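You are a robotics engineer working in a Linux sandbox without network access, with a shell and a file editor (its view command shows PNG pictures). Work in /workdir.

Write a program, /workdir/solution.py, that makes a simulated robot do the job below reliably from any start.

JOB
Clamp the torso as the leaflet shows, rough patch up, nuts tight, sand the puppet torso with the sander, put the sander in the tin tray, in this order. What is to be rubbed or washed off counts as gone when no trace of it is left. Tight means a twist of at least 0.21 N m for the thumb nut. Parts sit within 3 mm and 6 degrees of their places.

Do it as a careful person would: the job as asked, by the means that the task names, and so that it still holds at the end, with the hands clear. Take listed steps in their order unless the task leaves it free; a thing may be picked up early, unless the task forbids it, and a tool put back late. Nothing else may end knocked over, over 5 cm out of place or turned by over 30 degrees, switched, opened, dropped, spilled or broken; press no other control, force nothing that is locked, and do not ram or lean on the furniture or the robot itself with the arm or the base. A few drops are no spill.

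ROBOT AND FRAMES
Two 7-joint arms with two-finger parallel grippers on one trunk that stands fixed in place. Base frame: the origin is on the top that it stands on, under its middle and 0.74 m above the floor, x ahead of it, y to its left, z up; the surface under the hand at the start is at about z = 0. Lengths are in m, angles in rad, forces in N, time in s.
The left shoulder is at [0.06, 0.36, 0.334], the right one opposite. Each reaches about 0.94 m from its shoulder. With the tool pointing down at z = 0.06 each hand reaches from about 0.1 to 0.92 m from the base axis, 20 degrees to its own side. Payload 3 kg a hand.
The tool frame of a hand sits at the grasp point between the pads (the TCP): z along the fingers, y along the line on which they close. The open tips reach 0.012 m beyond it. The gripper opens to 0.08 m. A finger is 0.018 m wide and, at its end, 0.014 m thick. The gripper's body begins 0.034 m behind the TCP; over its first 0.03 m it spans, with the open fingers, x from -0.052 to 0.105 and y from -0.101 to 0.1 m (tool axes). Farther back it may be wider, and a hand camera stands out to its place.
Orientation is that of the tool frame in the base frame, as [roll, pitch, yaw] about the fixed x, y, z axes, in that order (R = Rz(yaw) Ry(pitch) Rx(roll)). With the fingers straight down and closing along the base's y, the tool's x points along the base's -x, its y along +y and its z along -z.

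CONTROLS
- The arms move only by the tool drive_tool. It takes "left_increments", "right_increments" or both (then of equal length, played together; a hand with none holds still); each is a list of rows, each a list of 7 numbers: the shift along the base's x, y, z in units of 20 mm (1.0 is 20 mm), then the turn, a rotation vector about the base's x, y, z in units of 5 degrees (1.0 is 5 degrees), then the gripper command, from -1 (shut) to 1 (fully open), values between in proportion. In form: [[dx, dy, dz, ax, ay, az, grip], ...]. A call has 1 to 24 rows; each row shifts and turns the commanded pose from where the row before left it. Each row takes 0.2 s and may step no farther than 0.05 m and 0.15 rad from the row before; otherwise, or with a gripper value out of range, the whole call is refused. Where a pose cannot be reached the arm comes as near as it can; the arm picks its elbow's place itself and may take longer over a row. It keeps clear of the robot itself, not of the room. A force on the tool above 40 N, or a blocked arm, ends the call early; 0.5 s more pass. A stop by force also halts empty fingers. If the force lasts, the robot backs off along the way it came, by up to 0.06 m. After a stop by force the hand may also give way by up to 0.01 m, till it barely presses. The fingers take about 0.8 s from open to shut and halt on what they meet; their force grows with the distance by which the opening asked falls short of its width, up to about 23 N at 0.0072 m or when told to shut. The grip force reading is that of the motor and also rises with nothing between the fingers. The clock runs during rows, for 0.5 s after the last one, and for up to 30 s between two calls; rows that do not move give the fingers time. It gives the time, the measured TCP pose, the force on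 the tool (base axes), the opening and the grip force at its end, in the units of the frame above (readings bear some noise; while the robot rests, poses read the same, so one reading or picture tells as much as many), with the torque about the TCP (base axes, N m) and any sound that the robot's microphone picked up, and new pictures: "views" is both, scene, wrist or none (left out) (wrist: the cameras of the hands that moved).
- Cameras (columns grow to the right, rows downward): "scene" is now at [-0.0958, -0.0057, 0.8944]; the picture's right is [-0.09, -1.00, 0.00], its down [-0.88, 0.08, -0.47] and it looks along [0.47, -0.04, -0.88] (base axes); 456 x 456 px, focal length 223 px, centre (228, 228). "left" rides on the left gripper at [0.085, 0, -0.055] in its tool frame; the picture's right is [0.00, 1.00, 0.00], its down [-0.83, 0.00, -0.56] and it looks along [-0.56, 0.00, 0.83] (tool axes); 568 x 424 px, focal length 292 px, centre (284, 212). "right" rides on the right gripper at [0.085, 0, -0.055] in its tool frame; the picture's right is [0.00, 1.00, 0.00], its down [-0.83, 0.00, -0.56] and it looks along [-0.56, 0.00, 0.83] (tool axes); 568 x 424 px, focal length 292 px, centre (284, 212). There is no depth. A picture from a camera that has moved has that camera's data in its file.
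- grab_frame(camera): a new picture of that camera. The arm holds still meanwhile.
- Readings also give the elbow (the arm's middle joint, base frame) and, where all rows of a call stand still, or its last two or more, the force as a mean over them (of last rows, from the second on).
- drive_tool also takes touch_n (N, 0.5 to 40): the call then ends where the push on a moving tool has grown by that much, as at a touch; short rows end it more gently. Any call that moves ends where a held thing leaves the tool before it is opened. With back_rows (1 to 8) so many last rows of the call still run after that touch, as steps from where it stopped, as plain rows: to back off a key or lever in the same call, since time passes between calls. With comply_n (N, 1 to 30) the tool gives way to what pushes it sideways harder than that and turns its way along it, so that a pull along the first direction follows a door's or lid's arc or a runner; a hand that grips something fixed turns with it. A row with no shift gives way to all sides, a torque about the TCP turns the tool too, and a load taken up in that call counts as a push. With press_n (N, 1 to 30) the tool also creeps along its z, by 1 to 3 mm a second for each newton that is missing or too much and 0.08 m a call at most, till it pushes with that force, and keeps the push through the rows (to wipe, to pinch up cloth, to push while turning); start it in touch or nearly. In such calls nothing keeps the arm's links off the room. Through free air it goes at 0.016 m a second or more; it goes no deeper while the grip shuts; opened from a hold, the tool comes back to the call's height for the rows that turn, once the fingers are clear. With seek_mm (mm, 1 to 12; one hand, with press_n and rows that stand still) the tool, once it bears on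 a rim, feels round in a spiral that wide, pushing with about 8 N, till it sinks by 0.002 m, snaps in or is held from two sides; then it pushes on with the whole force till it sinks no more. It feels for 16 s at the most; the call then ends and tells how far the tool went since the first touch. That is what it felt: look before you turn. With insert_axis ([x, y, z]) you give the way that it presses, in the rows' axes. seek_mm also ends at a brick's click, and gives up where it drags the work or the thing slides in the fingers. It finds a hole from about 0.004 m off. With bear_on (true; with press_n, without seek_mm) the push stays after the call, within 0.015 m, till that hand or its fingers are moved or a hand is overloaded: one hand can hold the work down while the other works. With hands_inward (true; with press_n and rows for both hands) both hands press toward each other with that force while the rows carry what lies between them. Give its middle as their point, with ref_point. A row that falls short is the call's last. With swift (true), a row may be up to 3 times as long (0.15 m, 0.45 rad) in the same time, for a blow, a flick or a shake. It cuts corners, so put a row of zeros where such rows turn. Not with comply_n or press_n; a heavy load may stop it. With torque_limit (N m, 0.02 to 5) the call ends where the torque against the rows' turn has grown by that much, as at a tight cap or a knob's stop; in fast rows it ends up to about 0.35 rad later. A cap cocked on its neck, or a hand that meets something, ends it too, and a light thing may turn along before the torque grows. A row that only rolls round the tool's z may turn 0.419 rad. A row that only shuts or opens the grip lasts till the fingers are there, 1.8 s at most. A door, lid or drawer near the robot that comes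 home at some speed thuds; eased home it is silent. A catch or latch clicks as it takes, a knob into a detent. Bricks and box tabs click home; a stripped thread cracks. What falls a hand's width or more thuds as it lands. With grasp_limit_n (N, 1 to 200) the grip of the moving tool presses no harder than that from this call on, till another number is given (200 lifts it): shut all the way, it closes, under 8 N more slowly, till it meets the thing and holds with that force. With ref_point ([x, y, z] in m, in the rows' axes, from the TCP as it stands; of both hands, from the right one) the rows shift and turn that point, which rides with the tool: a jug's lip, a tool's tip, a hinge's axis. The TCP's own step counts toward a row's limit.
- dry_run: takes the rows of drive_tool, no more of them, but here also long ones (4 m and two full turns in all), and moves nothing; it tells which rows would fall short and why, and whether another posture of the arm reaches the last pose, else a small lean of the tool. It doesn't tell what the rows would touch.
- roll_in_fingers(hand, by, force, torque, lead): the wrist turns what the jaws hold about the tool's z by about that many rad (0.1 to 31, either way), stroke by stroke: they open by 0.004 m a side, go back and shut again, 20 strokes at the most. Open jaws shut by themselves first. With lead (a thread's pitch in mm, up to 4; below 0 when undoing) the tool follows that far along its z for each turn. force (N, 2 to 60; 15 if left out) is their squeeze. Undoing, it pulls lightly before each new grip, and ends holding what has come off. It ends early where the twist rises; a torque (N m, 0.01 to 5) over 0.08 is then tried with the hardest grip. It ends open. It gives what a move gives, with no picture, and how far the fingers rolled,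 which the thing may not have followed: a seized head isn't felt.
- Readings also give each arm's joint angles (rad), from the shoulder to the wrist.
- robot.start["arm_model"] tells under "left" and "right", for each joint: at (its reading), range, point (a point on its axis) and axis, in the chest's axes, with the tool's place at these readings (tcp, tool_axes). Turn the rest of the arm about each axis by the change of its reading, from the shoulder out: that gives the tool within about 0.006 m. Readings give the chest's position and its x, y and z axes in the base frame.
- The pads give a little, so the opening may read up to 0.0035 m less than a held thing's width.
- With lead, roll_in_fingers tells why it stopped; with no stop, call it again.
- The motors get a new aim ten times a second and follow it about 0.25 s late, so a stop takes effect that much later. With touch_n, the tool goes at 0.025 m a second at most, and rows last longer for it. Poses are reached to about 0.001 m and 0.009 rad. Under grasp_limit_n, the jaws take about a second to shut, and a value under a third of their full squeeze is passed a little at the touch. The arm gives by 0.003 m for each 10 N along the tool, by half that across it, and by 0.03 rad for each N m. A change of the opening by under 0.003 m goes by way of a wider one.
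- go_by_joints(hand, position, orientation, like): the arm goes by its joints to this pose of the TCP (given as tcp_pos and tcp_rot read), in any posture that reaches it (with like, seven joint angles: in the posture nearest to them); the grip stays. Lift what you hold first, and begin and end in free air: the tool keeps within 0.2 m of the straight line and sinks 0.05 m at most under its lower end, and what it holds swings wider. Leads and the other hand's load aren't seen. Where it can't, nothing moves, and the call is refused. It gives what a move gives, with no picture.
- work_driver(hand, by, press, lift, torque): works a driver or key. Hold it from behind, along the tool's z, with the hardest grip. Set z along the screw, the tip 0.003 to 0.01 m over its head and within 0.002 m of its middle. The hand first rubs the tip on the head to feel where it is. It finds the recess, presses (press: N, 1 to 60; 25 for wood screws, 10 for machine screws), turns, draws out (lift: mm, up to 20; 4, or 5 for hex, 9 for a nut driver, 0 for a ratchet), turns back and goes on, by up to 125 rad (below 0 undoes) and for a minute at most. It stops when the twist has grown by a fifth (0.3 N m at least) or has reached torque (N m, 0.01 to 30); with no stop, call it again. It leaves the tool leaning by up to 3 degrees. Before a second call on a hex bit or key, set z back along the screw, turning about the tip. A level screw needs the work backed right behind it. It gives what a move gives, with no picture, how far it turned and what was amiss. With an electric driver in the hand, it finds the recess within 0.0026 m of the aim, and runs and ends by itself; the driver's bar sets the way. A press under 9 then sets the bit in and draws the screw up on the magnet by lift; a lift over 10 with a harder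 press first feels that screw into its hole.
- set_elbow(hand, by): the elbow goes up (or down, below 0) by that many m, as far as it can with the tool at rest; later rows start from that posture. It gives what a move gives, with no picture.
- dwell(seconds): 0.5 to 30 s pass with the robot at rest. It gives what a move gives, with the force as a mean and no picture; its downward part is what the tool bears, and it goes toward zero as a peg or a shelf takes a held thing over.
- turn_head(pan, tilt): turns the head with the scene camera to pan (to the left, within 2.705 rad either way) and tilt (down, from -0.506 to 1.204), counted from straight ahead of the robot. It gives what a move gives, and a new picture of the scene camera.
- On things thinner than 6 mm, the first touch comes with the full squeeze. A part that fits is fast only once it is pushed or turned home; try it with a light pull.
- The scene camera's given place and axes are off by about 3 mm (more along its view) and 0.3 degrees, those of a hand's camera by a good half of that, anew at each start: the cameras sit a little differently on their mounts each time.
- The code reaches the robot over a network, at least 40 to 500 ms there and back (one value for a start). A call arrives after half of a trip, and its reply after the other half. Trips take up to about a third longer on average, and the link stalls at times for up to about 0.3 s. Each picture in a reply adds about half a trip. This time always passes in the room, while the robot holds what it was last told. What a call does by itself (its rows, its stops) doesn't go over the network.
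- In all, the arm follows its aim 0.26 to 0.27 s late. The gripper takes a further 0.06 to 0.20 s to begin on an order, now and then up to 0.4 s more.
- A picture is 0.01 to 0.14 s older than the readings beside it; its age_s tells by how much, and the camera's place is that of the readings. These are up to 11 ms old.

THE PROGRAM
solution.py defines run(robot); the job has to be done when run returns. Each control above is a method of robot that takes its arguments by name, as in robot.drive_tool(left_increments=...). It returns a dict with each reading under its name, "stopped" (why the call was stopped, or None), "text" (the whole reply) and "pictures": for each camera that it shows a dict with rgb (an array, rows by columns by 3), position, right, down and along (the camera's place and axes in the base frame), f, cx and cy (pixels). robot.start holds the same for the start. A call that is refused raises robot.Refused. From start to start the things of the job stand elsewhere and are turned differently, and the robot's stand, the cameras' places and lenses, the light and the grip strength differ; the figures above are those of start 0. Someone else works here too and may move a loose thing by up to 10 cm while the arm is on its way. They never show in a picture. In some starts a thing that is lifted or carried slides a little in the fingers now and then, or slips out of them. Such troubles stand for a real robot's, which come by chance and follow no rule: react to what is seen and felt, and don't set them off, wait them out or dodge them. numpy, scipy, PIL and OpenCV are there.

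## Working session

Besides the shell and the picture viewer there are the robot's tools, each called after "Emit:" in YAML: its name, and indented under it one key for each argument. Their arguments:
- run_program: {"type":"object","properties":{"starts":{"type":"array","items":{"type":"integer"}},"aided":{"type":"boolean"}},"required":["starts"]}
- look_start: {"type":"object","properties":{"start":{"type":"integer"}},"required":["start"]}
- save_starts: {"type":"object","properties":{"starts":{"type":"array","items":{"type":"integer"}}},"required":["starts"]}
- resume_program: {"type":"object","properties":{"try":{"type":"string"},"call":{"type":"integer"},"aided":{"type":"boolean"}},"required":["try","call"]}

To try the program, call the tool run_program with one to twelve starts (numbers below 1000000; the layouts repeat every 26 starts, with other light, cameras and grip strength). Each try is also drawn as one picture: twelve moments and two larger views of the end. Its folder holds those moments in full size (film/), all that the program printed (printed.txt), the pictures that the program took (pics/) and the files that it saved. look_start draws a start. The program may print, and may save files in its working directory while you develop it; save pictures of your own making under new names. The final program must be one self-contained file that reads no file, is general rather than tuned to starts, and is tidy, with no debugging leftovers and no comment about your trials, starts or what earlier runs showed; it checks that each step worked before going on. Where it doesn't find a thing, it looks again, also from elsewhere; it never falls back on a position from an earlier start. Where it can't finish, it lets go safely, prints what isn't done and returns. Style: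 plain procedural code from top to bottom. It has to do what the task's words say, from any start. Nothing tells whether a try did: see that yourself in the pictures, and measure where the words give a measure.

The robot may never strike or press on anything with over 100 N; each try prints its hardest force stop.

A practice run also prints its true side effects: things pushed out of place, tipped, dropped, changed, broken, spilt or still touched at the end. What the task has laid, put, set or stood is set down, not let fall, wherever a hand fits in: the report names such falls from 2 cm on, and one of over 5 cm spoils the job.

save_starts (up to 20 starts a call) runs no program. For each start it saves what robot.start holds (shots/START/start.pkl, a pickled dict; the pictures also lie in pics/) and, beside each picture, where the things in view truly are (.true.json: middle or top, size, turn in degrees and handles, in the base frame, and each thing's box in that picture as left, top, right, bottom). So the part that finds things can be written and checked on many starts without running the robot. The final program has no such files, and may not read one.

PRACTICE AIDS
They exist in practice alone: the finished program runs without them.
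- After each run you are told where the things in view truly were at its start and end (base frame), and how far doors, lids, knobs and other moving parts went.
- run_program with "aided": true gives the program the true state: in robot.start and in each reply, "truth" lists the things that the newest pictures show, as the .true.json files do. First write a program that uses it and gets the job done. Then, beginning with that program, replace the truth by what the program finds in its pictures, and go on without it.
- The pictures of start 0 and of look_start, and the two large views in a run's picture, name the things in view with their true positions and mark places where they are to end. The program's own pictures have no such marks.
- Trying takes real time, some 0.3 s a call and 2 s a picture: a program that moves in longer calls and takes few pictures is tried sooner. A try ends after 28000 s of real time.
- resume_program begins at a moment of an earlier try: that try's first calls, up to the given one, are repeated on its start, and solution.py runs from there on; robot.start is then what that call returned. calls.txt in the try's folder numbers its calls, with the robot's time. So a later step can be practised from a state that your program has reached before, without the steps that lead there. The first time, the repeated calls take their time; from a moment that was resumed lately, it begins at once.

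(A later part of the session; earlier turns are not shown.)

```bash
cd /workdir; cut -c1-200 runs/035_start9/log.txt | awk -F'[][]' '($2>=145 && $2<=153)' | uniq -c; echo; cut -c1-200 runs/035_start8/log.txt | awk -F'[][]' '($2>=143 && $2<=160)' | uniq -c; echo;  cut -c1-200 runs/035_start6/log.txt | awk -F'[][]' '($2>=78 && $2<=95)' | grep -v best_gr; echo; grep -c REFUSED runs/035*/log.txt; grep -h UNLIKE runs/035*/log.txt | cut -c1-200 | head -20
```

```text
      1 [146] REFUSED go_by_joints it found no way there; nothing moved
      2 [148] REFUSED go_by_joints it found no way there; nothing moved
      1 [149] REFUSED go_by_joints it found no way there; nothing moved
      1 [149] PRINT Setback in "start the second nut": the left arm found no way to the second nut
      1 [150]   drive l  [ 236.2 -364.8  151.5] F [1.  1.  0.4] gap 61.5  
      1 [151]   drive r  [ 386.7 -523.3  716.1] F [-0.1  0.1  0.3] gap 79.9  
      1 [151] best_grasp second nut n=6 cost inf left
      1 [151] best_grasp second nut n=900 cost 6.1 left
      2 [151] REFUSED go_by_joints it found no way there; nothing moved
      1 [151] PRINT Setback in "start the second nut": the left arm found no way to the second nut
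      1 [152]   drive l  [ 236.2 -364.8  151.4] F [-0.5 -1.7  0.6] gap 75.7  
      1 [153]   drive r  [ 386.8 -523.3  716.1] F [-0.2  0.6  0.7] gap 79.9  
      1 [153] best_grasp second nut n=6 cost inf left
      1 [153] best_grasp second nut n=900 cost 6.0 left
      2 [153] REFUSED go_by_joints it found no way there; nothing moved
      1 [153] PRINT Setback in "start the second nut": the left arm found no way to the second nut

      1 [144] v030 left
      1 [144] check torso 0.83 [ 4.1  0.2 52.1] r[-0.1  0.4  0.2] err [-0.2  1.7  0.1] yaw -99/-99.0 tilt 0/0
      1 [144] ===== put the bar over the torso t 236.7 cpu 38
      1 [144] best_grasp bar n=4 cost inf left
      1 [144] best_grasp bar n=900 cost 4.0 left
      1 [145] REFUSED go_by_joints it found no way there; nothing moved
      2 [146] REFUSED go_by_joints it found no way there; nothing moved
      3 [147] REFUSED go_by_joints it found no way there; nothing moved
      1 [147] PRINT Setback in "put the bar over the torso": the left arm found no way to the bar
      1 [148]   drive l  [ 288.2 -303.4  144.8] F [ 0.2 -0.1 -0.3] gap 80.0  
      1 [149]   drive l  [ 288.2 -303.4  144.8] F [ 0.5  0.4 -0.1] gap 80.0  
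      1 [150]   drive r  [ 362.1 -566.5  715.8] F [ 0.1 -0.3 -0.1] gap 67.2  
      1 [150] best_grasp bar n=4 cost inf left
      1 [150] best_grasp bar n=900 cost 3.2 right

[78] v017 left
[79]   drive l {'touch_n': 6} [454.1 197.4  28.1] F [ 0.5 -1.  -0.1] gap 80.0  
[80]   go_by l  [454.2 197.4  28.3] F [-0.1 -0.4  0.5] gap 80.0  
[81]   drive l  [454.6 197.3  27.9] F [-0.5  0.1 -0.2] gap 49.6  
[82]   drive l  [454.8 197.9 148. ] F [-0.2  1.1 -0.8] gap 49.6  
[84] v018 left
[84] load torso 0.92 moved [0.4 0.2 0.1] r[-1.4 -1.1  1.1] err [ 0.4  0.1 -0.8] yaw 137/137.0 tilt 8/8
[87] v019 left
[87] load torso 0.94 moved [ 0.  -0.2 -0.2] r[ 0.4 -0.2 -0. ] err [0.8 0.  0.1] yaw 164/164.0 tilt 0/0
[88]   go_by l  [523.6 377.8  41.8] F [ 0.5  0.1 -0.7] gap 49.5  
[89]   drive l {'touch_n': 3} [523.9 377.7  36.8] F [-0.3 -0.8 -1.4] gap 49.5 stopped in row 4 (left hand): TOUCH 
[89] PRINT Setback in "lay the torso in the cradle": the place to set it down is not free
[90]   drive l  [522.9 377.6 143.8] F [-0.6 -0.5 -1.6] gap 49.5  
[93] v020 left
[93] load torso 0.82 moved [ 1.6 -0.8  0.8] r[ 0.5 -7.9 -0.7] err [ 0.4 -0.3  0.2] yaw -124/-124.0 tilt 8/8
[94]   go_by l  [436.9 409.7  42.1] F [-0.1  0.1 -1.2] gap 49.5  UNLIKE [-0.1  0.3 -0.   2.7  0.4  0.3  0.4] [-0.1 -0.1 -0.1  2.8  0.1  0.5  0.8]
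[95]   drive l {'touch_n': 3} [437.4 409.2  27.8] F [0.9 0.2 0.8] gap 49.5 stopped in row 6 (left hand): TOUCH 

runs/035_start10/log.txt:1
runs/035_start11/log.txt:0
runs/035_start12/log.txt:0
runs/035_start2/log.txt:0
runs/035_start3/log.txt:6
runs/035_start4/log.txt:0
runs/035_start6/log.txt:0
runs/035_start7/log.txt:0
runs/035_start8/log.txt:6
runs/035_start9/log.txt:20
[310]   go_by r  [ 393.6 -194.5   35.7] F [-0.3 -0.4  0.7] gap 40.6  UNLIKE [ 0.4  0.3  0.   2.8 -0.3  0.  -3.1] [ 0.6 -0.2 -0.1  2.9 -0.   0.4 -3.3]
[375]   go_by r  [ 337.6 -331.6   35.6] F [0.1 0.3 0.3] gap 40.4  UNLIKE [-0.   0.4  0.3  2.6  2.7 -0.2  2.1] [-0.9  0.2  1.1  2.6  2.8 -0.5  1.9]
[73]   go_by l  [505.5  28.6 251. ] F [-1.2  0.1  0.7] gap 80.1  UNLIKE [ 0.9  0.  -0.3  2.4  0.5  0.5  1.4] [ 1.3  0.  -0.6  2.4  0.5  0.5  1.4]
[79]   go_by l  [490.3 308.8  76.2] F [ 0.9  0.6 -0.1] gap 76.3  UNLIKE [ 1.3  0.5 -1.   2.5  1.   0.5  1.7] [ 1.8  0.5 -1.6  2.6  0.8  0.8  1.8]
[94]   go_by l  [352.8  30.5  83.5] F [-0.8 -0.3 -1.6] gap 59.5  UNLIKE [ 1.5  0.3 -0.5  2.6  0.4  0.4 -1.2] [ 1.6  0.  -0.7  2.6  0.   0.5 -0.9]
[268]   go_by r  [ 360.8 -201.5   35.7] F [-0.9  0.2 -0.4] gap 40.4  UNLIKE [ 0.5  0.2 -0.   2.7 -0.8  0.4 -0.5] [ 0.6 -0.2 -0.   2.8 -0.5  0.7 -0.8]
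[276]   go_by r  [ 360.7 -208.4   65.9] F [ 1.   0.  -0.1] gap 59.4  UNLIKE [ 0.4  0.1  0.1  2.9 -0.   0.1 -1.2] [ 0.4 -0.3  0.1  2.9  0.   0.5 -1.3]
[324]   go_by r  [ 424.3 -372.    38.4] F [-0.2  0.4 -0.4] gap 40.7  UNLIKE [-0.1  0.2  0.   2.8 -0.3  0.2 -0.4] [ 0.  -0.1 -0.1  2.8 -0.   0.4 -0.6]
[52]   go_by r  [206.3  36.   65.6] F [ 0.1  0.7 -0.4] gap 44.1  UNLIKE [ 1.5  0.3 -0.3  2.7 -0.5 -0.   1. ] [ 1.1 -0.1  0.1  2.8 -0.3  0.3  0.8]
[62]   go_by r  [ 427.8 -165.8  139.2] F [-0.4  0.9 -0.8] gap 25.9  UNLIKE [ 1.1 -0.  -0.6  2.7  0.1  0.4 -0.9] [ 0.7 -0.  -0.2  2.7  0.1  0.4 -0.9]
[63]   go_by r  [ 469.3 -296.2  140.6] F [-0.2 -0.2 -0.3] gap 25.9  UNLIKE [ 0.9 -0.  -0.8  2.7  0.4  0.5 -1.8] [ 0.4 -0.  -0.2  2.7  0.4  0.5 -1.8]
[66]   go_by r  [ 468.1 -296.8   32.3] F [ 0.4 -0.2 -0.3] gap 25.9  UNLIKE [ 0.5  0.4 -0.3  2.6  1.   0.4 -2.3] [ 0.9 -0.  -0.8  2.7  0.4  0.5 -1.8]
[43]   go_by l  [ 117.4 -107.1   80.5] F [ 0.7 -0.4 -0.8] gap 43.9  UNLIKE [ 0.5  0.4  0.8  2.4 -0.7  0.5  0. ] [ 0.1  0.1  1.3  2.5 -0.2  0.6 -0.3]
[119]   go_by l  [319.2 380.2  69.5] F [ 0.1  0.3 -0.3] gap 77.2  UNLIKE [-0.6  0.2  0.1  2.7 -2.3 -0.3  0.6] [-0.5 -0.   0.1  2.7 -2.7 -0.5  1.2]
[166]   go_by l  [433.3 375.5  42.4] F [-0.4 -0.2 -1. ] gap 57.1  UNLIKE [-0.1  0.2  0.1  2.7  0.   0.2 -2.7] [-0.  -0.1 -0.   2.8  0.   0.6 -2.7]
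[206]   go_by l  [  70.5 -177.5   64. ] F [ 0.3 -0.2 -0.1] gap 49.7  UNLIKE [ 0.9  0.6  0.6  2.3 -1.4  0.4 -1.3] [ 0.5  0.4  1.   2.4 -1.1  0.5 -1.6]
[41]   go_by l  [130.7 -84.4  67.1] F [ 0.3  0.2 -1.3] gap 47.2  UNLIKE [ 0.9  0.3  0.4  2.6 -0.5  0.3 -2.4] [ 0.6  0.   0.8  2.6 -0.   0.5 -2.7]
[94]   go_by l  [436.9 409.7  42.1] F [-0.1  0.1 -1.2] gap 49.5  UNLIKE [-0.1  0.3 -0.   2.7  0.4  0.3  0.4] [-0.1 -0.1 -0.1  2.8  0.1  0.5  0.8]
[300]   go_by r  [ 367.4 -202.7   65.8] F [-0.2 -0.2  0.2] gap 59.5  UNLIKE [ 0.5  0.1  0.   2.9 -0.   0.2 -1.1] [ 0.5 -0.3  0.   2.9  0.   0.5 -1.1]
[347]   go_by r  [ 437.7 -346.7   36.3] F [ 0.  -0.4 -1.2] gap 40.4  UNLIKE [ 0.   0.3  0.   2.8  0.2  0.1 -0.6] [-0.1 -0.1  0.1  2.8  0.   0.5 -0.5]
```

```bash
cd /workdir; for r in 035_start6 035_start11 035_start8 035_start10; do echo $r; grep -E "roll_|seek|=====.*(tight|nut)|check.*nut" runs/$r/log.txt | sed "s/'//g; s/the twist at the wrist //; s/stopped in row 4 (.* hand)://; s/(the readings.*//" | cut -c1-170; done; grep -h "TOUCH" runs/035*/log.txt | grep "touch_n': 4" | awk '{print $8}' | tr -d ']' | sort -n | tr '\n' ' '
```

```text
035_start6
[166] ===== start the first nut t 324.6 cpu 43
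[198]   drive r {press_n: 5, seek_mm: 3} [315.   67.2 100.7] F [ 1.4 -0.2  1.1] gap 30.4  it sank and bears again, or is held from two sides 
[199] ===== run the first nut down t 384.1 cpu 46
[200]   roll_ r {by: 20, torque: 0.32} [315.4  67.4  96.5] F [-0.1  0.1  0.1] gap 47.8 fingers rolled: 16.232 / strokes: 6 
[201]   roll_ r {by: 20, torque: 0.32} [316.1  66.9  92.6] F [-0.5 -0.4 -0.4] gap 47.8 fingers rolled: 15.708 / strokes: 6 
[202]   roll_ r {by: 20, torque: 0.32} [315.2  67.9  90.5] F [-0.7  0.7 -0.2] gap 47.6 fingers rolled: 7.226 / strokes: 6 / stopped: rose to the torque asked for 
[205] check first nut 0.91 [-44.7 -41.5  78.5] r[  0.    0.  -22.1] err [-0.3 -0.1  1.1] yaw -121/88.0 tilt 0/0
[205] ===== start the second nut t 581.5 cpu 46
[237]   drive l {press_n: 5, seek_mm: 3} [399.4  54.8 100. ] F [ 1.1 -1.1  1. ] gap 31.0  it sank and bears again, or is held from two sides 
[238] ===== run the second nut down t 648.5 cpu 50
[239]   roll_ l {by: 20, torque: 0.32} [398.2  53.8  97.7] F [-0.3 -0.2  0.9] gap 48.3 fingers rolled: 16.406 / strokes: 6 
[240]   roll_ l {by: 20, torque: 0.32} [398.3  54.2  95.6] F [-0.7  0.6  0.2] gap 48.2 fingers rolled: 16.232 / strokes: 6 
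[241]   roll_ l {by: 20, torque: 0.32} [398.4  53.7  96.4] F [0.6 0.  0.2] gap 48.6 fingers rolled: 10.385 / strokes: 9 / stopped: rose to the torque asked for 
[244] check second nut 0.44 [-45.4  41.8  78.2] r[ 0.   0.  11.8] err [0.8 0.7 0.7] yaw -88/-58.0 tilt 0/0
[244] ===== tighten the first nut t 863.6 cpu 50
[252]   roll_ l {by: 4, torque: 0.45} [315.3  68.8  94.5] F [-0.1 -1.1  0.5] gap 48.3 fingers rolled: 3.997 / strokes: 2 
[254]   roll_ l {by: 20, torque: 0.32} [315.4  67.3  92.1] F [-0.3 -0.2 -0.1] gap 31.3 stopped: the force on the tool passed its limit at 40 N 
[266]   roll_ l {by: 4, torque: 0.45} [315.4  68.   95. ] F [-0.5  0.  -0.2] gap 48.2 fingers rolled: 3.997 / strokes: 2 
[268]   roll_ l {by: 20, torque: 0.32} [315.6  67.6  95.3] F [0.9 0.5 0.3] gap 48.0 fingers rolled: 10.612 / strokes: 6 
[269]   roll_ l {by: 20, torque: 0.32} [315.9  67.5  98.6] F [ 0.2  0.6 -0.2] gap 47.8 fingers rolled: 13.422 / strokes: 7 
[270]   roll_ l {by: 20, torque: 0.32} [316.2  66.6 104.3] F [ 0.2 -1.   0.1] gap 47.8 fingers rolled: 15.01 / strokes: 6 
[271]   roll_ l {by: 20, torque: 0.32} [315.2  67.2 104.5] F [-0.1  0.1  0.7] gap 46.9 fingers rolled: 4.276 / strokes: 4 / stopped: rose to the torque asked for 
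[274] check first nut 0.9 [-44.9 -41.3  77.8] r[  0.    0.  -38.4] err [1.5 0.6 0.4] yaw -138/72.0 tilt 0/0
[274] ===== tighten the second nut t 1197.8 cpu 52
[284]   roll_ l {by: 4, torque: 0.45} [396.8  54.8  93.8] F [ 0.4 -0.1  0.4] gap 48.4 fingers rolled: 3.997 / strokes: 2 
[286]   roll_ l {by: 20, torque: 0.32} [398.2  53.7  92.6] F [ 0.2 -0.2 -0.7] gap 47.8 fingers rolled: 2.461 / strokes: 3 / stopped: rose to the torque asked for 
[289] check second nut 0.87 [-45.1  42.8  78.2] r[0. 0. 4.] err [1.7 0.4 0.7] yaw -95/-65.0 tilt 0/0
035_start11
[136] ===== start the first nut t 246.1 cpu 30
[169]   drive l {press_n: 5, seek_mm: 3} [315.   67.   99.9] F [ 0.1 -0.7 -0.1] gap 30.8  it sank and bears again, or is held from two sides 
[170] ===== run the first nut down t 310.5 cpu 39
[171]   roll_ l {by: 20, torque: 0.32} [315.7  66.9  96. ] F [-0.7 -0.8  0.7] gap 48.3 fingers rolled: 15.882 / strokes: 6 
[172]   roll_ l {by: 20, torque: 0.32} [315.5  67.8  94.4] F [-0.2 -0.3 -0.2] gap 48.3 fingers rolled: 16.406 / strokes: 6 
[173]   roll_ l {by: 20, torque: 0.32} [315.   67.5  93.4] F [ 0.2  0.3 -0.1] gap 48.5 fingers rolled: 5.009 / strokes: 4 / stopped: rose to the torque asked for 
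[176] check first nut 0.87 [-44.4 -41.6  78.2] r[  0.    0.  -15.6] err [0.8 0.7 0.8] yaw -115/95.0 tilt 0/0
[176] ===== start the second nut t 482.9 cpu 40
[198]   drive l {press_n: 5, seek_mm: 3} [398.1  53.4  99.3] F [ 1.1 -0.6  0.5] gap 30.8  it sank and bears again, or is held from two sides 
[199] ===== run the second nut down t 525.8 cpu 45
[200]   roll_ l {by: 20, torque: 0.32} [398.2  53.6  94.9] F [ 0.1  0.1 -0.3] gap 47.9 fingers rolled: 15.882 / strokes: 6 
[201]   roll_ l {by: 20, torque: 0.32} [398.1  53.2  91.3] F [-0.4 -0.4  0.4] gap 47.9 fingers rolled: 16.406 / strokes: 6 
[202]   roll_ l {by: 20, torque: 0.32} [415.5  71.4  90.3] F [ 0.3  0.9 -1.3] gap 0.0 stopped: the force on the tool passed its limit at 40 N 
[213]   roll_ l {by: 20, torque: 0.32} [398.2  53.3 100.6] F [ 0.9  0.8 -0.3] gap 48.2 fingers rolled: 1.972 / strokes: 4 / stopped: rose to the torque asked for 
[216] check second nut 0.91 [-45.4  41.4  78.7] r[ 0.   0.  25.2] err [-0.4  1.2  1.3] yaw -74/-164.0 tilt 0/0
[216] ===== tighten the first nut t 760.0 cpu 46
[224]   roll_ l {by: 4, torque: 0.45} [314.3  67.3  95.4] F [-1.   0.6  0.6] gap 48.1 fingers rolled: 3.997 / strokes: 2 
[226]   roll_ l {by: 20, torque: 0.32} [313.7  66.6  96.9] F [-0.1  0.3 -0.3] gap 48.4 fingers rolled: 10.629 / strokes: 8 
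[227]   roll_ l {by: 20, torque: 0.32} [315.5  66.5  99.7] F [-0.6  0.1  0. ] gap 48.2 fingers rolled: 7.505 / strokes: 5 / stopped: rose to the torque asked for 
[230] check first nut 0.91 [-44.6 -41.1  78. ] r[ 0.   0.  28.4] err [0.5 0.3 0.5] yaw -71/80.0 tilt 0/0
[230] ===== tighten the second nut t 913.7 cpu 47
[239]   roll_ l {by: 4, torque: 0.45} [399.3  53.3  94.8] F [0.4 0.1 0.4] gap 48.1 fingers rolled: 3.997 / strokes: 3 
[241]   roll_ l {by: 20, torque: 0.32} [398.3  52.6  92.8] F [-0.5  0.5  0. ] gap 48.0 fingers rolled: 1.1 / strokes: 3 / stopped: rose to the torque asked for 
[244] check second nut 0.91 [-45.7  41.4  78.2] r[ 0.   0.  24.1] err [-0.3  1.1  0.7] yaw -75/-165.0 tilt 0/0
035_start8
[218] ===== start the first nut t 354.3 cpu 51
[274]   drive l {press_n: 5, seek_mm: 3} [ 315.4 -144.7  100.5] F [ 1.8 -0.3  1.5] gap 30.9  it sank and bears again, or is held from two sides 
[275] ===== run the first nut down t 486.0 cpu 96
[276]   roll_ l {by: 20, torque: 0.32} [ 315.6 -144.6   97. ] F [ 0.1 -0.8  0.1] gap 48.3 fingers rolled: 19.897 / strokes: 7 
[277]   roll_ l {by: 20, torque: 0.32} [ 315.2 -145.    94.7] F [0.1 0.  0.9] gap 48.3 fingers rolled: 15.708 / strokes: 6 
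[278]   roll_ l {by: 20, torque: 0.32} [ 314.2 -145.7   95.9] F [-0.5  0.5  0.2] gap 48.5 fingers rolled: 3.665 / strokes: 4 / stopped: rose to the torque asked for 
[281] check first nut 0.93 [-45.2 -41.5  78.7] r[ 0.   0.  41.9] err [0.2 0.9 1.2] yaw -57/93.0 tilt 0/0
[281] ===== start the second nut t 656.7 cpu 96
[333]   drive r {press_n: 5, seek_mm: 3} [ 398.1 -159.1  100.6] F [ 0.6  1.  -0.1] gap 31.1  it sank and bears again, or is held from two sides 
[334] ===== run the second nut down t 775.4 cpu 133
[335]   roll_ r {by: 20, torque: 0.32} [ 398.  -159.2   97.3] F [0.9 0.1 0.7] gap 48.3 fingers rolled: 17.802 / strokes: 7 
[336]   roll_ r {by: 20, torque: 0.32} [ 398.3 -158.5   95.1] F [ 0.1 -0.5 -0.9] gap 48.3 fingers rolled: 15.882 / strokes: 6 
[337]   roll_ r {by: 20, torque: 0.32} [ 398.5 -159.7   94.8] F [-0.1  0.5 -0.4] gap 49.2 fingers rolled: 2.618 / strokes: 3 / stopped: rose to the torque asked for 
[340] check second nut 0.68 [-45.1  42.5  80.4] r[  0.    0.  -14.6] err [0.2 1.5 2.9] yaw -114/-24.0 tilt 0/0
[340] ===== tighten the first nut t 941.1 cpu 133
[356]   roll_ l {by: 4, torque: 0.45} [ 315.3 -143.4   94.1] F [ 0.9 -0.1  0.6] gap 48.1 fingers rolled: 3.997 / strokes: 2 
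[358]   roll_ l {by: 20, torque: 0.32} [ 315.8 -144.9   97.3] F [ 0.5 -0.5 -0.8] gap 48.0 fingers rolled: 10.821 / strokes: 8 
[359]   roll_ l {by: 20, torque: 0.32} [ 316.1 -144.7  101.7] F [0.  0.5 0.3] gap 48.4 fingers rolled: 12.078 / strokes: 8 / stopped: it turns too hard, or the strokes sl
[362] check first nut 0.96 [-44.6 -41.6  78.4] r[ 0.   0.  27.4] err [0.2 0.7 1. ] yaw -72/79.0 tilt 0/0
[362] ===== tighten the second nut t 1134.0 cpu 134
[377]   roll_ r {by: 4, torque: 0.45} [ 398.3 -159.7   95.2] F [-0.3  0.3  0.2] gap 48.1 fingers rolled: 3.997 / strokes: 3 
[379]   roll_ r {by: 20, torque: 0.32} [ 398.  -158.9   95.5] F [ 0.6  1.  -0.3] gap 48.1 fingers rolled: 11.641 / strokes: 7 
[380]   roll_ r {by: 20, torque: 0.32} [ 398.6 -160.5   97.9] F [ 0.4 -0.2  0.7] gap 47.9 fingers rolled: 13.09 / strokes: 7 
[381]   roll_ r {by: 20, torque: 0.32} [ 398.3 -158.    97.2] F [1.  0.7 0.8] gap 47.6 fingers rolled: 6.964 / strokes: 6 / stopped: rose to the torque asked for 
[384] check second nut 0.89 [-44.2  41.9  77.4] r[  0.   0. -29.] err [ 0.6 -0.1 -0.1] yaw -128/-39.0 tilt 0/0
035_start10
[164] ===== start the first nut t 242.1 cpu 46
[206]   drive l {press_n: 5, seek_mm: 3} [314.4  67.1  99.3] F [0.5 0.3 1.5] gap 31.0  it sank and bears again, or is held from two sides 
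[207] ===== run the first nut down t 312.3 cpu 53
[208]   roll_ l {by: 20, torque: 0.32} [315.4  67.2  94.8] F [1.2 0.3 0.1] gap 47.8 fingers rolled: 18.5 / strokes: 7 
[209]   roll_ l {by: 20, torque: 0.32} [315.4  67.2  93.5] F [-0.6  0.1  0. ] gap 47.8 fingers rolled: 15.882 / strokes: 6 
[210]   roll_ l {by: 20, torque: 0.32} [315.2  67.5  94. ] F [ 0.   0.8 -0.2] gap 47.8 fingers rolled: 3.718 / strokes: 5 / stopped: rose to the torque asked for 
[213] check first nut 0.32 [-45.9 -41.6  77.9] r[ 0.   0.  14.6] err [0.6 1.6 0.4] yaw -85/125.0 tilt 0/0
[213] ===== start the second nut t 489.0 cpu 54
[245]   drive r {press_n: 5, seek_mm: 3} [398.4  53.4  99.4] F [0.2 0.3 0.1] gap 30.9  it sank and bears again, or is held from two sides 
[246] ===== run the second nut down t 537.9 cpu 58
[247]   roll_ r {by: 20, torque: 0.32} [398.1  53.3  94.8] F [-0.4  0.6 -0.7] gap 48.0 fingers rolled: 17.977 / strokes: 7 
[248]   roll_ r {by: 20, torque: 0.32} [397.7  54.3  90.9] F [ 0.  -0.5  0.8] gap 48.1 fingers rolled: 15.708 / strokes: 6 
[249]   roll_ r {by: 20, torque: 0.32} [398.3  53.8  90.1] F [-0.6  0.1 -0.1] gap 48.1 fingers rolled: 3.194 / strokes: 4 / stopped: rose to the torque asked for 
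[252] check second nut 0.9 [-44.4  41.9  78.6] r[ 0.   0.  -1.8] err [-0.6 -1.9  1.2] yaw -101/-71.0 tilt 0/0
[252] ===== tighten the first nut t 707.2 cpu 59
[267]   roll_ l {by: 4, torque: 0.45} [314.9  67.3  93.6] F [-0.4 -0.1 -0.4] gap 48.4 fingers rolled: 3.997 / strokes: 2 
[269]   roll_ l {by: 20, torque: 0.32} [315.5  67.2  91.3] F [-0.3 -0.2 -0.1] gap 48.0 fingers rolled: 3.124 / strokes: 4 / stopped: rose to the torque asked for 
[272] check first nut 0.46 [-45.5 -42.4  77.9] r[0.  0.  5.7] err [1.  1.4 0.5] yaw -94/116.0 tilt 0/0
[272] ===== tighten the second nut t 790.6 cpu 60
[281]   roll_ l {by: 4, torque: 0.45} [397.2  53.   94.8] F [ 0.   0.7 -0.8] gap 48.1 fingers rolled: 3.997 / strokes: 2 
[283]   roll_ l {by: 20, torque: 0.32} [397.9  53.7  92.7] F [-0.6  0.2  0. ] gap 48.0 fingers rolled: 1.466 / strokes: 3 / stopped: rose to the torque asked for 
[286] check second nut 0.83 [-45.5  43.4  77.8] r[ 0.   0.  -1.8] err [1.3 0.7 0.4] yaw -101/-71.0 tilt 0/0
-177.9 -157. 58.4 58.5 59.2 59.3 59.4 64.3 64.9 65.9 70.2 78.5 78.6 79.4 88.2 94.1 98.3 98.9 108.2 110.5 118.7 118.9 126.8 127.6 
```

```bash
cd /workdir && ls && ls dev && cat build.sh mk.sh && wc -l dev/p*.py
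```

```text
__pycache__
build.sh
dev
dev_old
mk.sh
montage.py
pics
runs
shots
solution.py
start0
v
TT.pk
cam010.pk
col.pk
devlib.py
ex1.py
ex10.py
ex11.py
ex12.py
ex13.py
ex14.py
ex15.py
ex2.py
ex3.py
ex4.py
ex5.py
ex6.py
ex7.py
ex8.py
ex9.py
exlib.py
exlib2.py
lib0.py
log.py
models_dev.py
mont.py
offlib.py
ov.py
p00_head.py
p10_kin.py
p20_move.py
p30_fit.py
p40_shapes.py
p45_see.py
p50_grasp.py
p60_look.py
p70_handle.py
p80_job.py
r1.py
r2.py
t10.py
t11.py
t12.py
t13.py
t14.py
t15.py
t16.py
t2.py
t20.py
t21.py
t22.py
t23.py
t24.py
t25.py
t26.py
t27.py
t28.py
t29.py
t3.py
t30.py
t31.py
t4.py
t5.py
t6.py
t7.py
t8.py
t9.py
t_kin.py
topview.py
#!/bin/bash
cd /workdir; if [ "$1" = final ]; then cat dev/p[0-9]*.py > solution.py; else cat dev/p[0-9]*.py dev/log.py "$@" > solution.py; fi; python3 -m py_compile solution.py && wc -l solution.py
#!/bin/bash
# mk.sh test.py : parts + devlib + test, run offline
cd /workdir; cat dev/p[0-8]*.py dev/devlib.py dev/offlib.py "$1" > /tmp/t_$$.py; shift; python3 /tmp/t_$$.py "$@"; rm /tmp/t_$$.py
   63 dev/p00_head.py
  132 dev/p10_kin.py
  173 dev/p20_move.py
  202 dev/p30_fit.py
   50 dev/p40_shapes.py
  167 dev/p45_see.py
  100 dev/p50_grasp.py
  115 dev/p60_look.py
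  151 dev/p70_handle.py
  253 dev/p80_job.py
 1406 total
```

```bash
cd /workdir && cat dev/p00_head.py dev/p10_kin.py dev/p20_move.py
```

```text
"""Clamp the puppet torso in its jig, sand its rough patch and put the sander in the tin tray."""
import cv2
import numpy as np
from scipy import ndimage
from scipy.sparse.csgraph import shortest_path
from scipy.spatial.distance import cdist
from scipy.spatial.transform import Rotation

HANDS = ('left', 'right')
UP = np.array([0.0, 0.0, 1.0])
state = {}


class Setback(Exception):
    """Something went wrong with a step."""


# ---------------------------------------------------------------- poses (4 x 4 matrices)

def pose(position=(0, 0, 0), turn=(0, 0, 0)):
    T = np.eye(4)
    T[:3, :3] = Rotation.from_rotvec(turn).as_matrix()
    T[:3, 3] = position
    return T


def flat_pose(x, y, z, yaw):
    return pose((x, y, z), (0, 0, yaw))


def inverse(T):
    return np.linalg.inv(T)


def apply(T, points):
    """The points moved by a pose, or by each of a stack of poses."""
    return np.asarray(points) @ np.swapaxes(T[..., :3, :3], -1, -2) + (T[:3, 3] if T.ndim == 2 else T[:, None, :3, 3])


def raised(T, height):
    return pose((0, 0, height)) @ T


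def yaw_of(T):
    return np.arctan2(T[1, 0], T[0, 0])


def turn_of(T):
    return Rotation.from_matrix(T[:3, :3]).as_rotvec()


def gap_between(A, B):
    """Distance and angle between two poses."""
    return np.linalg.norm(A[:3, 3] - B[:3, 3]), np.linalg.norm(turn_of(inverse(A) @ B))


def unit(v):
    return v / np.maximum(np.linalg.norm(v, axis=-1, keepdims=True), 1e-12)


def tool_down(position, yaw, lean=0.0):
    """Fingers down, the hand camera facing along yaw; a lean turns the camera further down."""
    return flat_pose(*position, yaw) @ pose(turn=(0, np.pi + lean, 0))


# ---------------------------------------------------------------- the arms and the room

HAND_BALLS = np.array([[0, y, z, 0.024] for y in (-0.08, -0.04, 0, 0.04, 0.08) for z in (-0.054, -0.09)]
                      + [[-0.035, 0, -0.058, 0.019], [0.087, 0, -0.064, 0.023], [0, 0.04, -0.005, 0.017], [0, -0.04, -0.005, 0.017],
                         [0, 0, -0.14, 0.055], [0, 0, -0.2, 0.05], [0, 0, -0.26, 0.052]])
MAST_BALLS = np.vstack([[0, 0, 0.025, 0.052], [0.048, 0, 0.088, 0.028],
                        np.linspace([0, 0, 0.1, 0.036], [-0.13, 0, 0.9, 0.05], 24)])


def arm_frames(hand, q):
    """Joint points, joint axes and tool poses for a batch of joint angles."""
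    model = state['arm_model'][hand]
    q = np.atleast_2d(q)
    R = np.tile(np.eye(3), (len(q), 1, 1))
    t = np.tile(np.array(state['reading']['chest position'], float), (len(q), 1))
    points, axes = [], []
    for j in range(7):
        point, axis = np.array(model['point'][j]), unit(np.array(model['axis'][j]))
        points.append(R @ point + t)
        axes.append(R @ axis)
        K = np.cross(np.eye(3), axis)
        angle = (q[:, j] - model['at'][j])[:, None, None]
        R = R @ (np.eye(3) + np.sin(angle) * K + (1 - np.cos(angle)) * (K @ K))
        t = points[-1] - R @ point
    tool = np.tile(np.eye(4), (len(q), 1, 1))
    tool[:, :3, :3] = R @ np.array(model['tool_axes']).T
    tool[:, :3, 3] = R @ np.array(model['tcp']) + t
    return np.stack(points, 1), np.stack(axes, 1), tool


def arm_balls(hand, q):
    """Balls that cover the arm's foot (6), its links (8) and its hand: centres and radii."""
    points, axes, tool = arm_frames(hand, q)
    shoulder, upper, elbow, wrist = points[:, 1], points[:, 2], points[:, 3], points[:, 4]
    foot = [shoulder - drop * UP for drop in (0.29, 0.25, 0.21, 0.1)] + [shoulder + side * axes[:, 1] for side in (-0.06, 0.06)]
    links = [(2 * shoulder + upper) / 3, (shoulder + 2 * upper) / 3, upper,
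             *[elbow + part * (wrist - elbow) for part in (0, 0.25, 0.5, 0.75, 1)]]
    radii = np.r_[0.105, 0.105, 0.105, 0.085, 0.09, 0.09, 0.08, 0.075, 0.075, 0.1, 0.085, 0.075, 0.07, 0.085, HAND_BALLS[:, 3]]
    return np.concatenate([np.stack(foot + links, 1), apply(tool, HAND_BALLS[:, :3])], 1), radii


def other(hand):
    return HANDS[hand == 'left']


def joints(hand):
    return np.array(state['reading'][hand + '_joint angles'], float)


def ball_clearances(hand, centres, radii):
    """Room left by each row of balls: to the walls and the leaflet, and to the mast, the arm's foot and the resting arm."""
    room = np.full(len(centres), 1.0)
    for point, normal in state['edges'][:2]:
        room = np.minimum(room, ((centres - point) @ normal - radii).min(1))
    if state['leaflet'] is not None:
        local = apply(inverse(state['leaflet']), centres)
        outside = np.maximum(np.abs(local[..., 0]) - 0.21, local[..., 2] - 0.27)
        in_front = -0.87 * local[..., 1] + 0.49 * local[..., 2]
        room = np.minimum(room, (np.maximum(outside, in_front) - radii).min(1))
    resting, sizes = arm_balls(other(hand), state['resting'][other(hand)])
    fixed = np.vstack([resting[0], resting[0, :4] * [1, -1, 1], MAST_BALLS[:, :3]])
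    body = (cdist(centres.reshape(-1, 3), fixed) - np.r_[sizes, sizes[:4], MAST_BALLS[:, 3]]).min(1)
    return room, (body.reshape(len(centres), -1) - radii).min(1)


def clearances(hand, q):
    """Room left, for each posture, to the walls and the leaflet and to the rest of the robot."""
    centres, radii = arm_balls(hand, q)
    room, body = ball_clearances(hand, centres[:, 6:], radii[6:])
    own = np.linalg.norm(centres[:, 13:, None] - centres[:, None, 4:7], axis=-1) - radii[13:, None] - radii[4:7]
    return room, np.minimum(body, own.min((1, 2)))


def tightness(room, body):
    cost = 6 * np.maximum(0, 1 - room / 0.06) ** 2 + 6 * np.maximum(0, 1 - body / 0.05) ** 2
    return np.where((room < 0.012) | (body < 0.002), np.inf, cost)


def solve_joints(hand, targets, seeds):
    """Joint angles near the seeds for the tool poses, and whether each pose is reached."""
    low, high = np.array(state['arm_model'][hand]['range']).T
    q = np.clip(seeds, low, high)
    for round_ in range(30):
        points, axes, tool = arm_frames(hand, q)
        turn = Rotation.from_matrix(targets[:, :3, :3] @ tool[:, :3, :3].transpose(0, 2, 1)).as_rotvec()
        error = np.hstack([targets[:, :3, 3] - tool[:, :3, 3], 0.3 * turn])
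        size = np.linalg.norm(error, axis=1)
        if size.max() < 2e-4 and round_ > 15:
            break
        J = np.concatenate([np.cross(axes, tool[:, None, :3, 3] - points), 0.3 * axes], 2)
        error *= np.minimum(1, 0.15 / np.maximum(size, 1e-9))[:, None]
        away = (0.5 * (np.maximum(0, low + 0.35 - q) - np.maximum(0, q + 0.35 - high)) * (round_ < 15))[:, :, None]
        across = J.transpose(0, 2, 1)
        step = away + J @ np.linalg.solve(across @ J + 2e-4 * np.eye(6), error[:, :, None] - across @ away)
        q = np.clip(q + step[:, :, 0], low, high)
    return q, size < 1.5e-3


def posture_cost(hand, q):
    """Low for roomy postures with the elbow up; infinite for those that don't fit."""
    low, high = np.array(state['arm_model'][hand]['range']).T
    spare = np.minimum(q - low, high - q)
    elbow_height = arm_frames(hand, q)[0][:, 3, 2]
    cost = tightness(*clearances(hand, q)) + 3 * (np.maximum(0, 1 - spare / 0.3) ** 2).sum(1)
    cost += 0.15 * q[:, 2] ** 2 + 0.1 * q[:, 4] ** 2 + 6 * np.maximum(0, 0.5 - elbow_height)
    return np.where(spare.min(1) < 0.03, np.inf, cost)


def postures(hand, routes):
    """For each route, a list of tool poses, some postures in which to begin it and their costs."""
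    routes = np.array(routes)
    model = state['arm_model'][hand]
    seeds = [[-swivel, 0.3, swivel, 2.3 + 0.2 * abs(wrist), wrist, 0.7 - 0.35 * abs(wrist), 0]
             for swivel in (-1.0, -0.5, 0.0, 0.5, 1.0) for wrist in (-2.4, -1.2, 0.0, 1.2, 2.4)]
    seeds = np.tile(seeds + [joints(hand)], (len(routes), 1, 1))
    reach = routes[:, 0, :2, 3] - np.array(model['point'][0][:2])
    seeds[:, :-1, 0] += np.arctan2(reach[:, 1:], reach[:, :1]) * np.sign(model['axis'][0][2])
    routes = np.repeat(routes, seeds.shape[1], 0)
    q, cost, path = seeds.reshape(-1, 7), 0, []
    _, axes, tools = arm_frames(hand, q)
    now, wanted = tools[:, :3, 0], routes[:, 0, :3, 0]
    roll = np.arctan2((np.cross(now, wanted) * axes[:, 6]).sum(1), (now * wanted).sum(1))
    middle = np.mean(model['range'][6])
    q[:, 6] = (q[:, 6] + roll - middle + np.pi) % (2 * np.pi) + middle - np.pi
    for targets in routes.transpose(1, 0, 2, 3):
        q, reached = solve_joints(hand, targets, q)
        cost = np.maximum(cost, np.where(reached, posture_cost(hand, q), np.inf))
        path.append(q)
    cost[np.abs(np.diff(path, axis=0)).max((0, 2), initial=0) > 1.0] = np.inf
    return path[0].reshape(seeds.shape), cost.reshape(seeds.shape[:2])


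# ---------------------------------------------------------------- moving

SAFE_HEIGHT = 0.115
FOLDED = np.array([0, -0.3, 0, 1.35, 0, 2.09, 0])
STILL = (np.zeros(3), np.zeros(3))
HAND_CORNERS = np.array([[0, 0.055, 0.012], [0, -0.055, 0.012], [0.105, 0, -0.045], [-0.052, 0, -0.04],
                         [0, 0.1, -0.034], [0, -0.1, -0.034]])
CAMERA_IN_TOOL = np.array([[0, -0.828, -0.561, 0.085], [1, 0, 0, 0], [0, -0.561, 0.828, -0.055], [0, 0, 0, 1]])


def keep(reading):
    """Takes in the robot's reply, and notices if a held thing is gone."""
    state['reading'] = reading
    for hand, (name, _) in list(state['held'].items()):
        if finger_gap(hand) < 0.012:
            del state['held'][hand]
            state['last places'][name] = tool_pose(hand)[:3, 3]
            raise Setback(f'the {name} slipped out of the fingers')
    return reading


def tool_pose(hand):
    T = pose(state['reading'][hand + '_tcp_pos'])
    T[:3, :3] = Rotation.from_euler('xyz', state['reading'][hand + '_tcp_rot']).as_matrix()
    return T


def finger_gap(hand):
    return state['reading'][hand + '_finger_gap']


def force_on(hand):
    return np.array(state['reading'][hand + '_force'])


def drive(robot, hand, steps, **options):
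    """Plays steps of (shift, turn) in m and rad with the hand's present grip. Returns why it stopped early, or None."""
    rows = [[*(np.asarray(shift) / 0.02), *(np.degrees(turn) / 5), state['opening'][hand] / 0.04 - 1] for shift, turn in steps]
    stopped = keep(robot.drive_tool(**{hand + '_increments': np.array(rows).tolist()}, **options))['stopped']
    for shift, turn in steps:
        aim = state['aim'][hand]
        state['aim'][hand] = pose(aim[:3, 3] + shift, turn) @ pose(turn=turn_of(aim))
    if stopped or options.keys() & {'press_n', 'comply_n'}:
        state['aim'][hand] = tool_pose(hand)
    return stopped


def slide(robot, hand, target, step=0.02, **options):
    """Moves the tool in a straight line. Returns why it stopped early, or None."""
    start = state['aim'][hand]
    shift, turn = target[:3, 3] - start[:3, 3], turn_of(target @ inverse(start))
    count = int(max(1, np.ceil(np.linalg.norm(shift) / step), np.ceil(np.linalg.norm(turn) / 0.12)))
    for first in range(0, count, 24):
        stopped = drive(robot, hand, [(shift / count, turn / count)] * min(24, count - first), **options)
        if stopped:
            return stopped
    return None


def set_grip(robot, hand, opening):
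    state['opening'][hand] = min(opening, 0.08)
    drive(robot, hand, [STILL] * 4)


def go(robot, hand, target, q=None):
    """One move by the joints, which also is the most exact way to make a small correction."""
    like = joints(hand) if q is None else q
    try:
        reading = keep(robot.go_by_joints(hand=hand, position=target[:3, 3].tolist(), like=like.tolist(),
                                          orientation=Rotation.from_matrix(target[:3, :3]).as_euler('xyz').tolist()))
    except robot.Refused:
        return False
    state['aim'][hand] = tool_pose(hand) if reading['stopped'] else target
    return not reading['stopped']


def way_is_free(hand, start, end):
    """Whether the straight way in joint space stays clear of everything and near the tool's straight line."""
    q = np.linspace(start, end, 5 + int(np.abs(end - start).max() / 0.08))
    tool = arm_frames(hand, q)[2]
    room, body = clearances(hand, q)
    lowest = apply(tool, np.vstack([HAND_CORNERS, load_points(hand)]))[:, :, 2].min(1)
    tcp = tool[:, :3, 3]
    astray = np.linalg.norm(tcp[:, None] - np.linspace(tcp[0], tcp[-1], 20), axis=-1).min(1).max()
    return (room.min() >= min(0.04, room[0], room[-1]) - 0.003 and body.min() >= min(0.04, body[0], body[-1]) - 0.003
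            and lowest.min() >= min(SAFE_HEIGHT, lowest[0], lowest[-1]) - 0.006
            and astray < 0.18 and tcp[:, 2].min() > min(tcp[0, 2], tcp[-1, 2]) - 0.04)


def plan_way(hand, end):
    """Postures to pass on the way to the posture end; none if no way is found."""
    start = joints(hand)
    if way_is_free(hand, start, end):
        return [end]
    low, high = np.array(state['arm_model'][hand]['range']).T
    random = state['random']
    ends = arm_frames(hand, np.array([start, end]))[2]
    lifted = [solve_joints(hand, np.array([raised(T, h) for h in (0.04, 0.1, 0.2)]), np.tile(q, (3, 1)))[0]
              for T, q in zip(ends, (start, end))]
    between = start + (end - start) * random.uniform(-0.1, 1.1, (250, 7)) + random.normal(0, 0.25, (250, 7))
    between[:, [1, 3]] -= random.uniform(0, 0.4, (250, 2))
    nodes = np.clip(np.vstack(lifted + [between]), low + 0.1, high - 0.1)
    tools = arm_frames(hand, nodes)[2]
    fits = (np.minimum(*clearances(hand, nodes)) > 0.04) & (tools[:, 2, 2] < 0.2) & (tools[:, 2, 3] > SAFE_HEIGHT + 0.06)
    nodes = np.vstack([start, nodes[fits], end])
    lengths = np.linalg.norm((nodes[:, None] - nodes) * [2, 2, 1.5, 1.5, 0.7, 0.7, 0.4], axis=-1) + 0.5
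    checked = set()
    for _ in range(600):
        before = shortest_path(lengths, method='D', indices=0, return_predecessors=True)[1]
        path = [len(nodes) - 1]
        while before[path[0]] >= 0:
            path.insert(0, before[path[0]])
        if path[0] != 0:
            return []
        for a, b in zip(path, path[1:]):
            if (a, b) not in checked and not way_is_free(hand, nodes[a], nodes[b]):
                lengths[a, b] = lengths[b, a] = np.inf
                break
            checked.add((a, b))
        else:
            return list(nodes[path[1:]])
    return []


def travel(robot, hand, target, end):
    """Takes the tool through free air to the target, in the posture end. Returns whether it got there."""
    for stride in (0.8, 0.3):
        way = plan_way(hand, end)
        stops = [q for a, b in zip([joints(hand), *way], way)
                 for q in np.linspace(a, b, 2 + int(np.linalg.norm((b - a) * [1, 1, 1, 1, 1, 1, 0.5]) / stride))[1:]]
        if way and all(go(robot, hand, arm_frames(hand, q)[2][0], q) for q in stops[:-1]) and go(robot, hand, target, end):
            return True
    return False


def begin_route(robot, hand, routes, penalties=0.0):
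    """Travels to the start of the best route that the arm can follow. Returns its number, or None."""
    q, cost = postures(hand, routes)
    if np.isfinite(cost.min()):
        park(robot, other(hand))
        state['working'] = hand
    cost = cost + np.reshape(penalties, (-1, 1)) + 0.15 * np.abs(q - joints(hand)).sum(2)
    for _ in range(6):
        number, posture = np.unravel_index(cost.argmin(), cost.shape)
        if not np.isfinite(cost.min()):
            break
        if travel(robot, hand, routes[number][0], q[number, posture]):
            return number
        cost[np.abs(q - q[number, posture]).max(2) < 0.3] = np.inf
    return None


def choose_resting_postures():
    """An arm rests folded up high, turned as far outward as the walls allow."""
    for hand in HANDS:
        q = np.tile(FOLDED, (15, 1))
        q[:, 0] = np.linspace(-0.6, 1.3, 15)
        spare = np.minimum(*clearances(hand, q))
        state['resting'][hand] = q[np.argmax(spare > min(0.06, spare.max() - 0.01))]


def park(robot, hand):
    end = state['resting'][hand]
    if np.abs(end - joints(hand)).max() > 0.2 and not travel(robot, hand, arm_frames(hand, end)[2][0], end):
        raise Setback(f'the {hand} arm found no way to its resting place')


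def viewing_pose(point, distance, yaw, lean):
    """The tool pose at which its camera has the point ahead, a little clear of the fingers."""
    T = tool_down((0, 0, 0), yaw, lean)
    return pose(point - apply(T @ CAMERA_IN_TOOL, distance * unit(np.array([0, -0.12, 1])))) @ T
```

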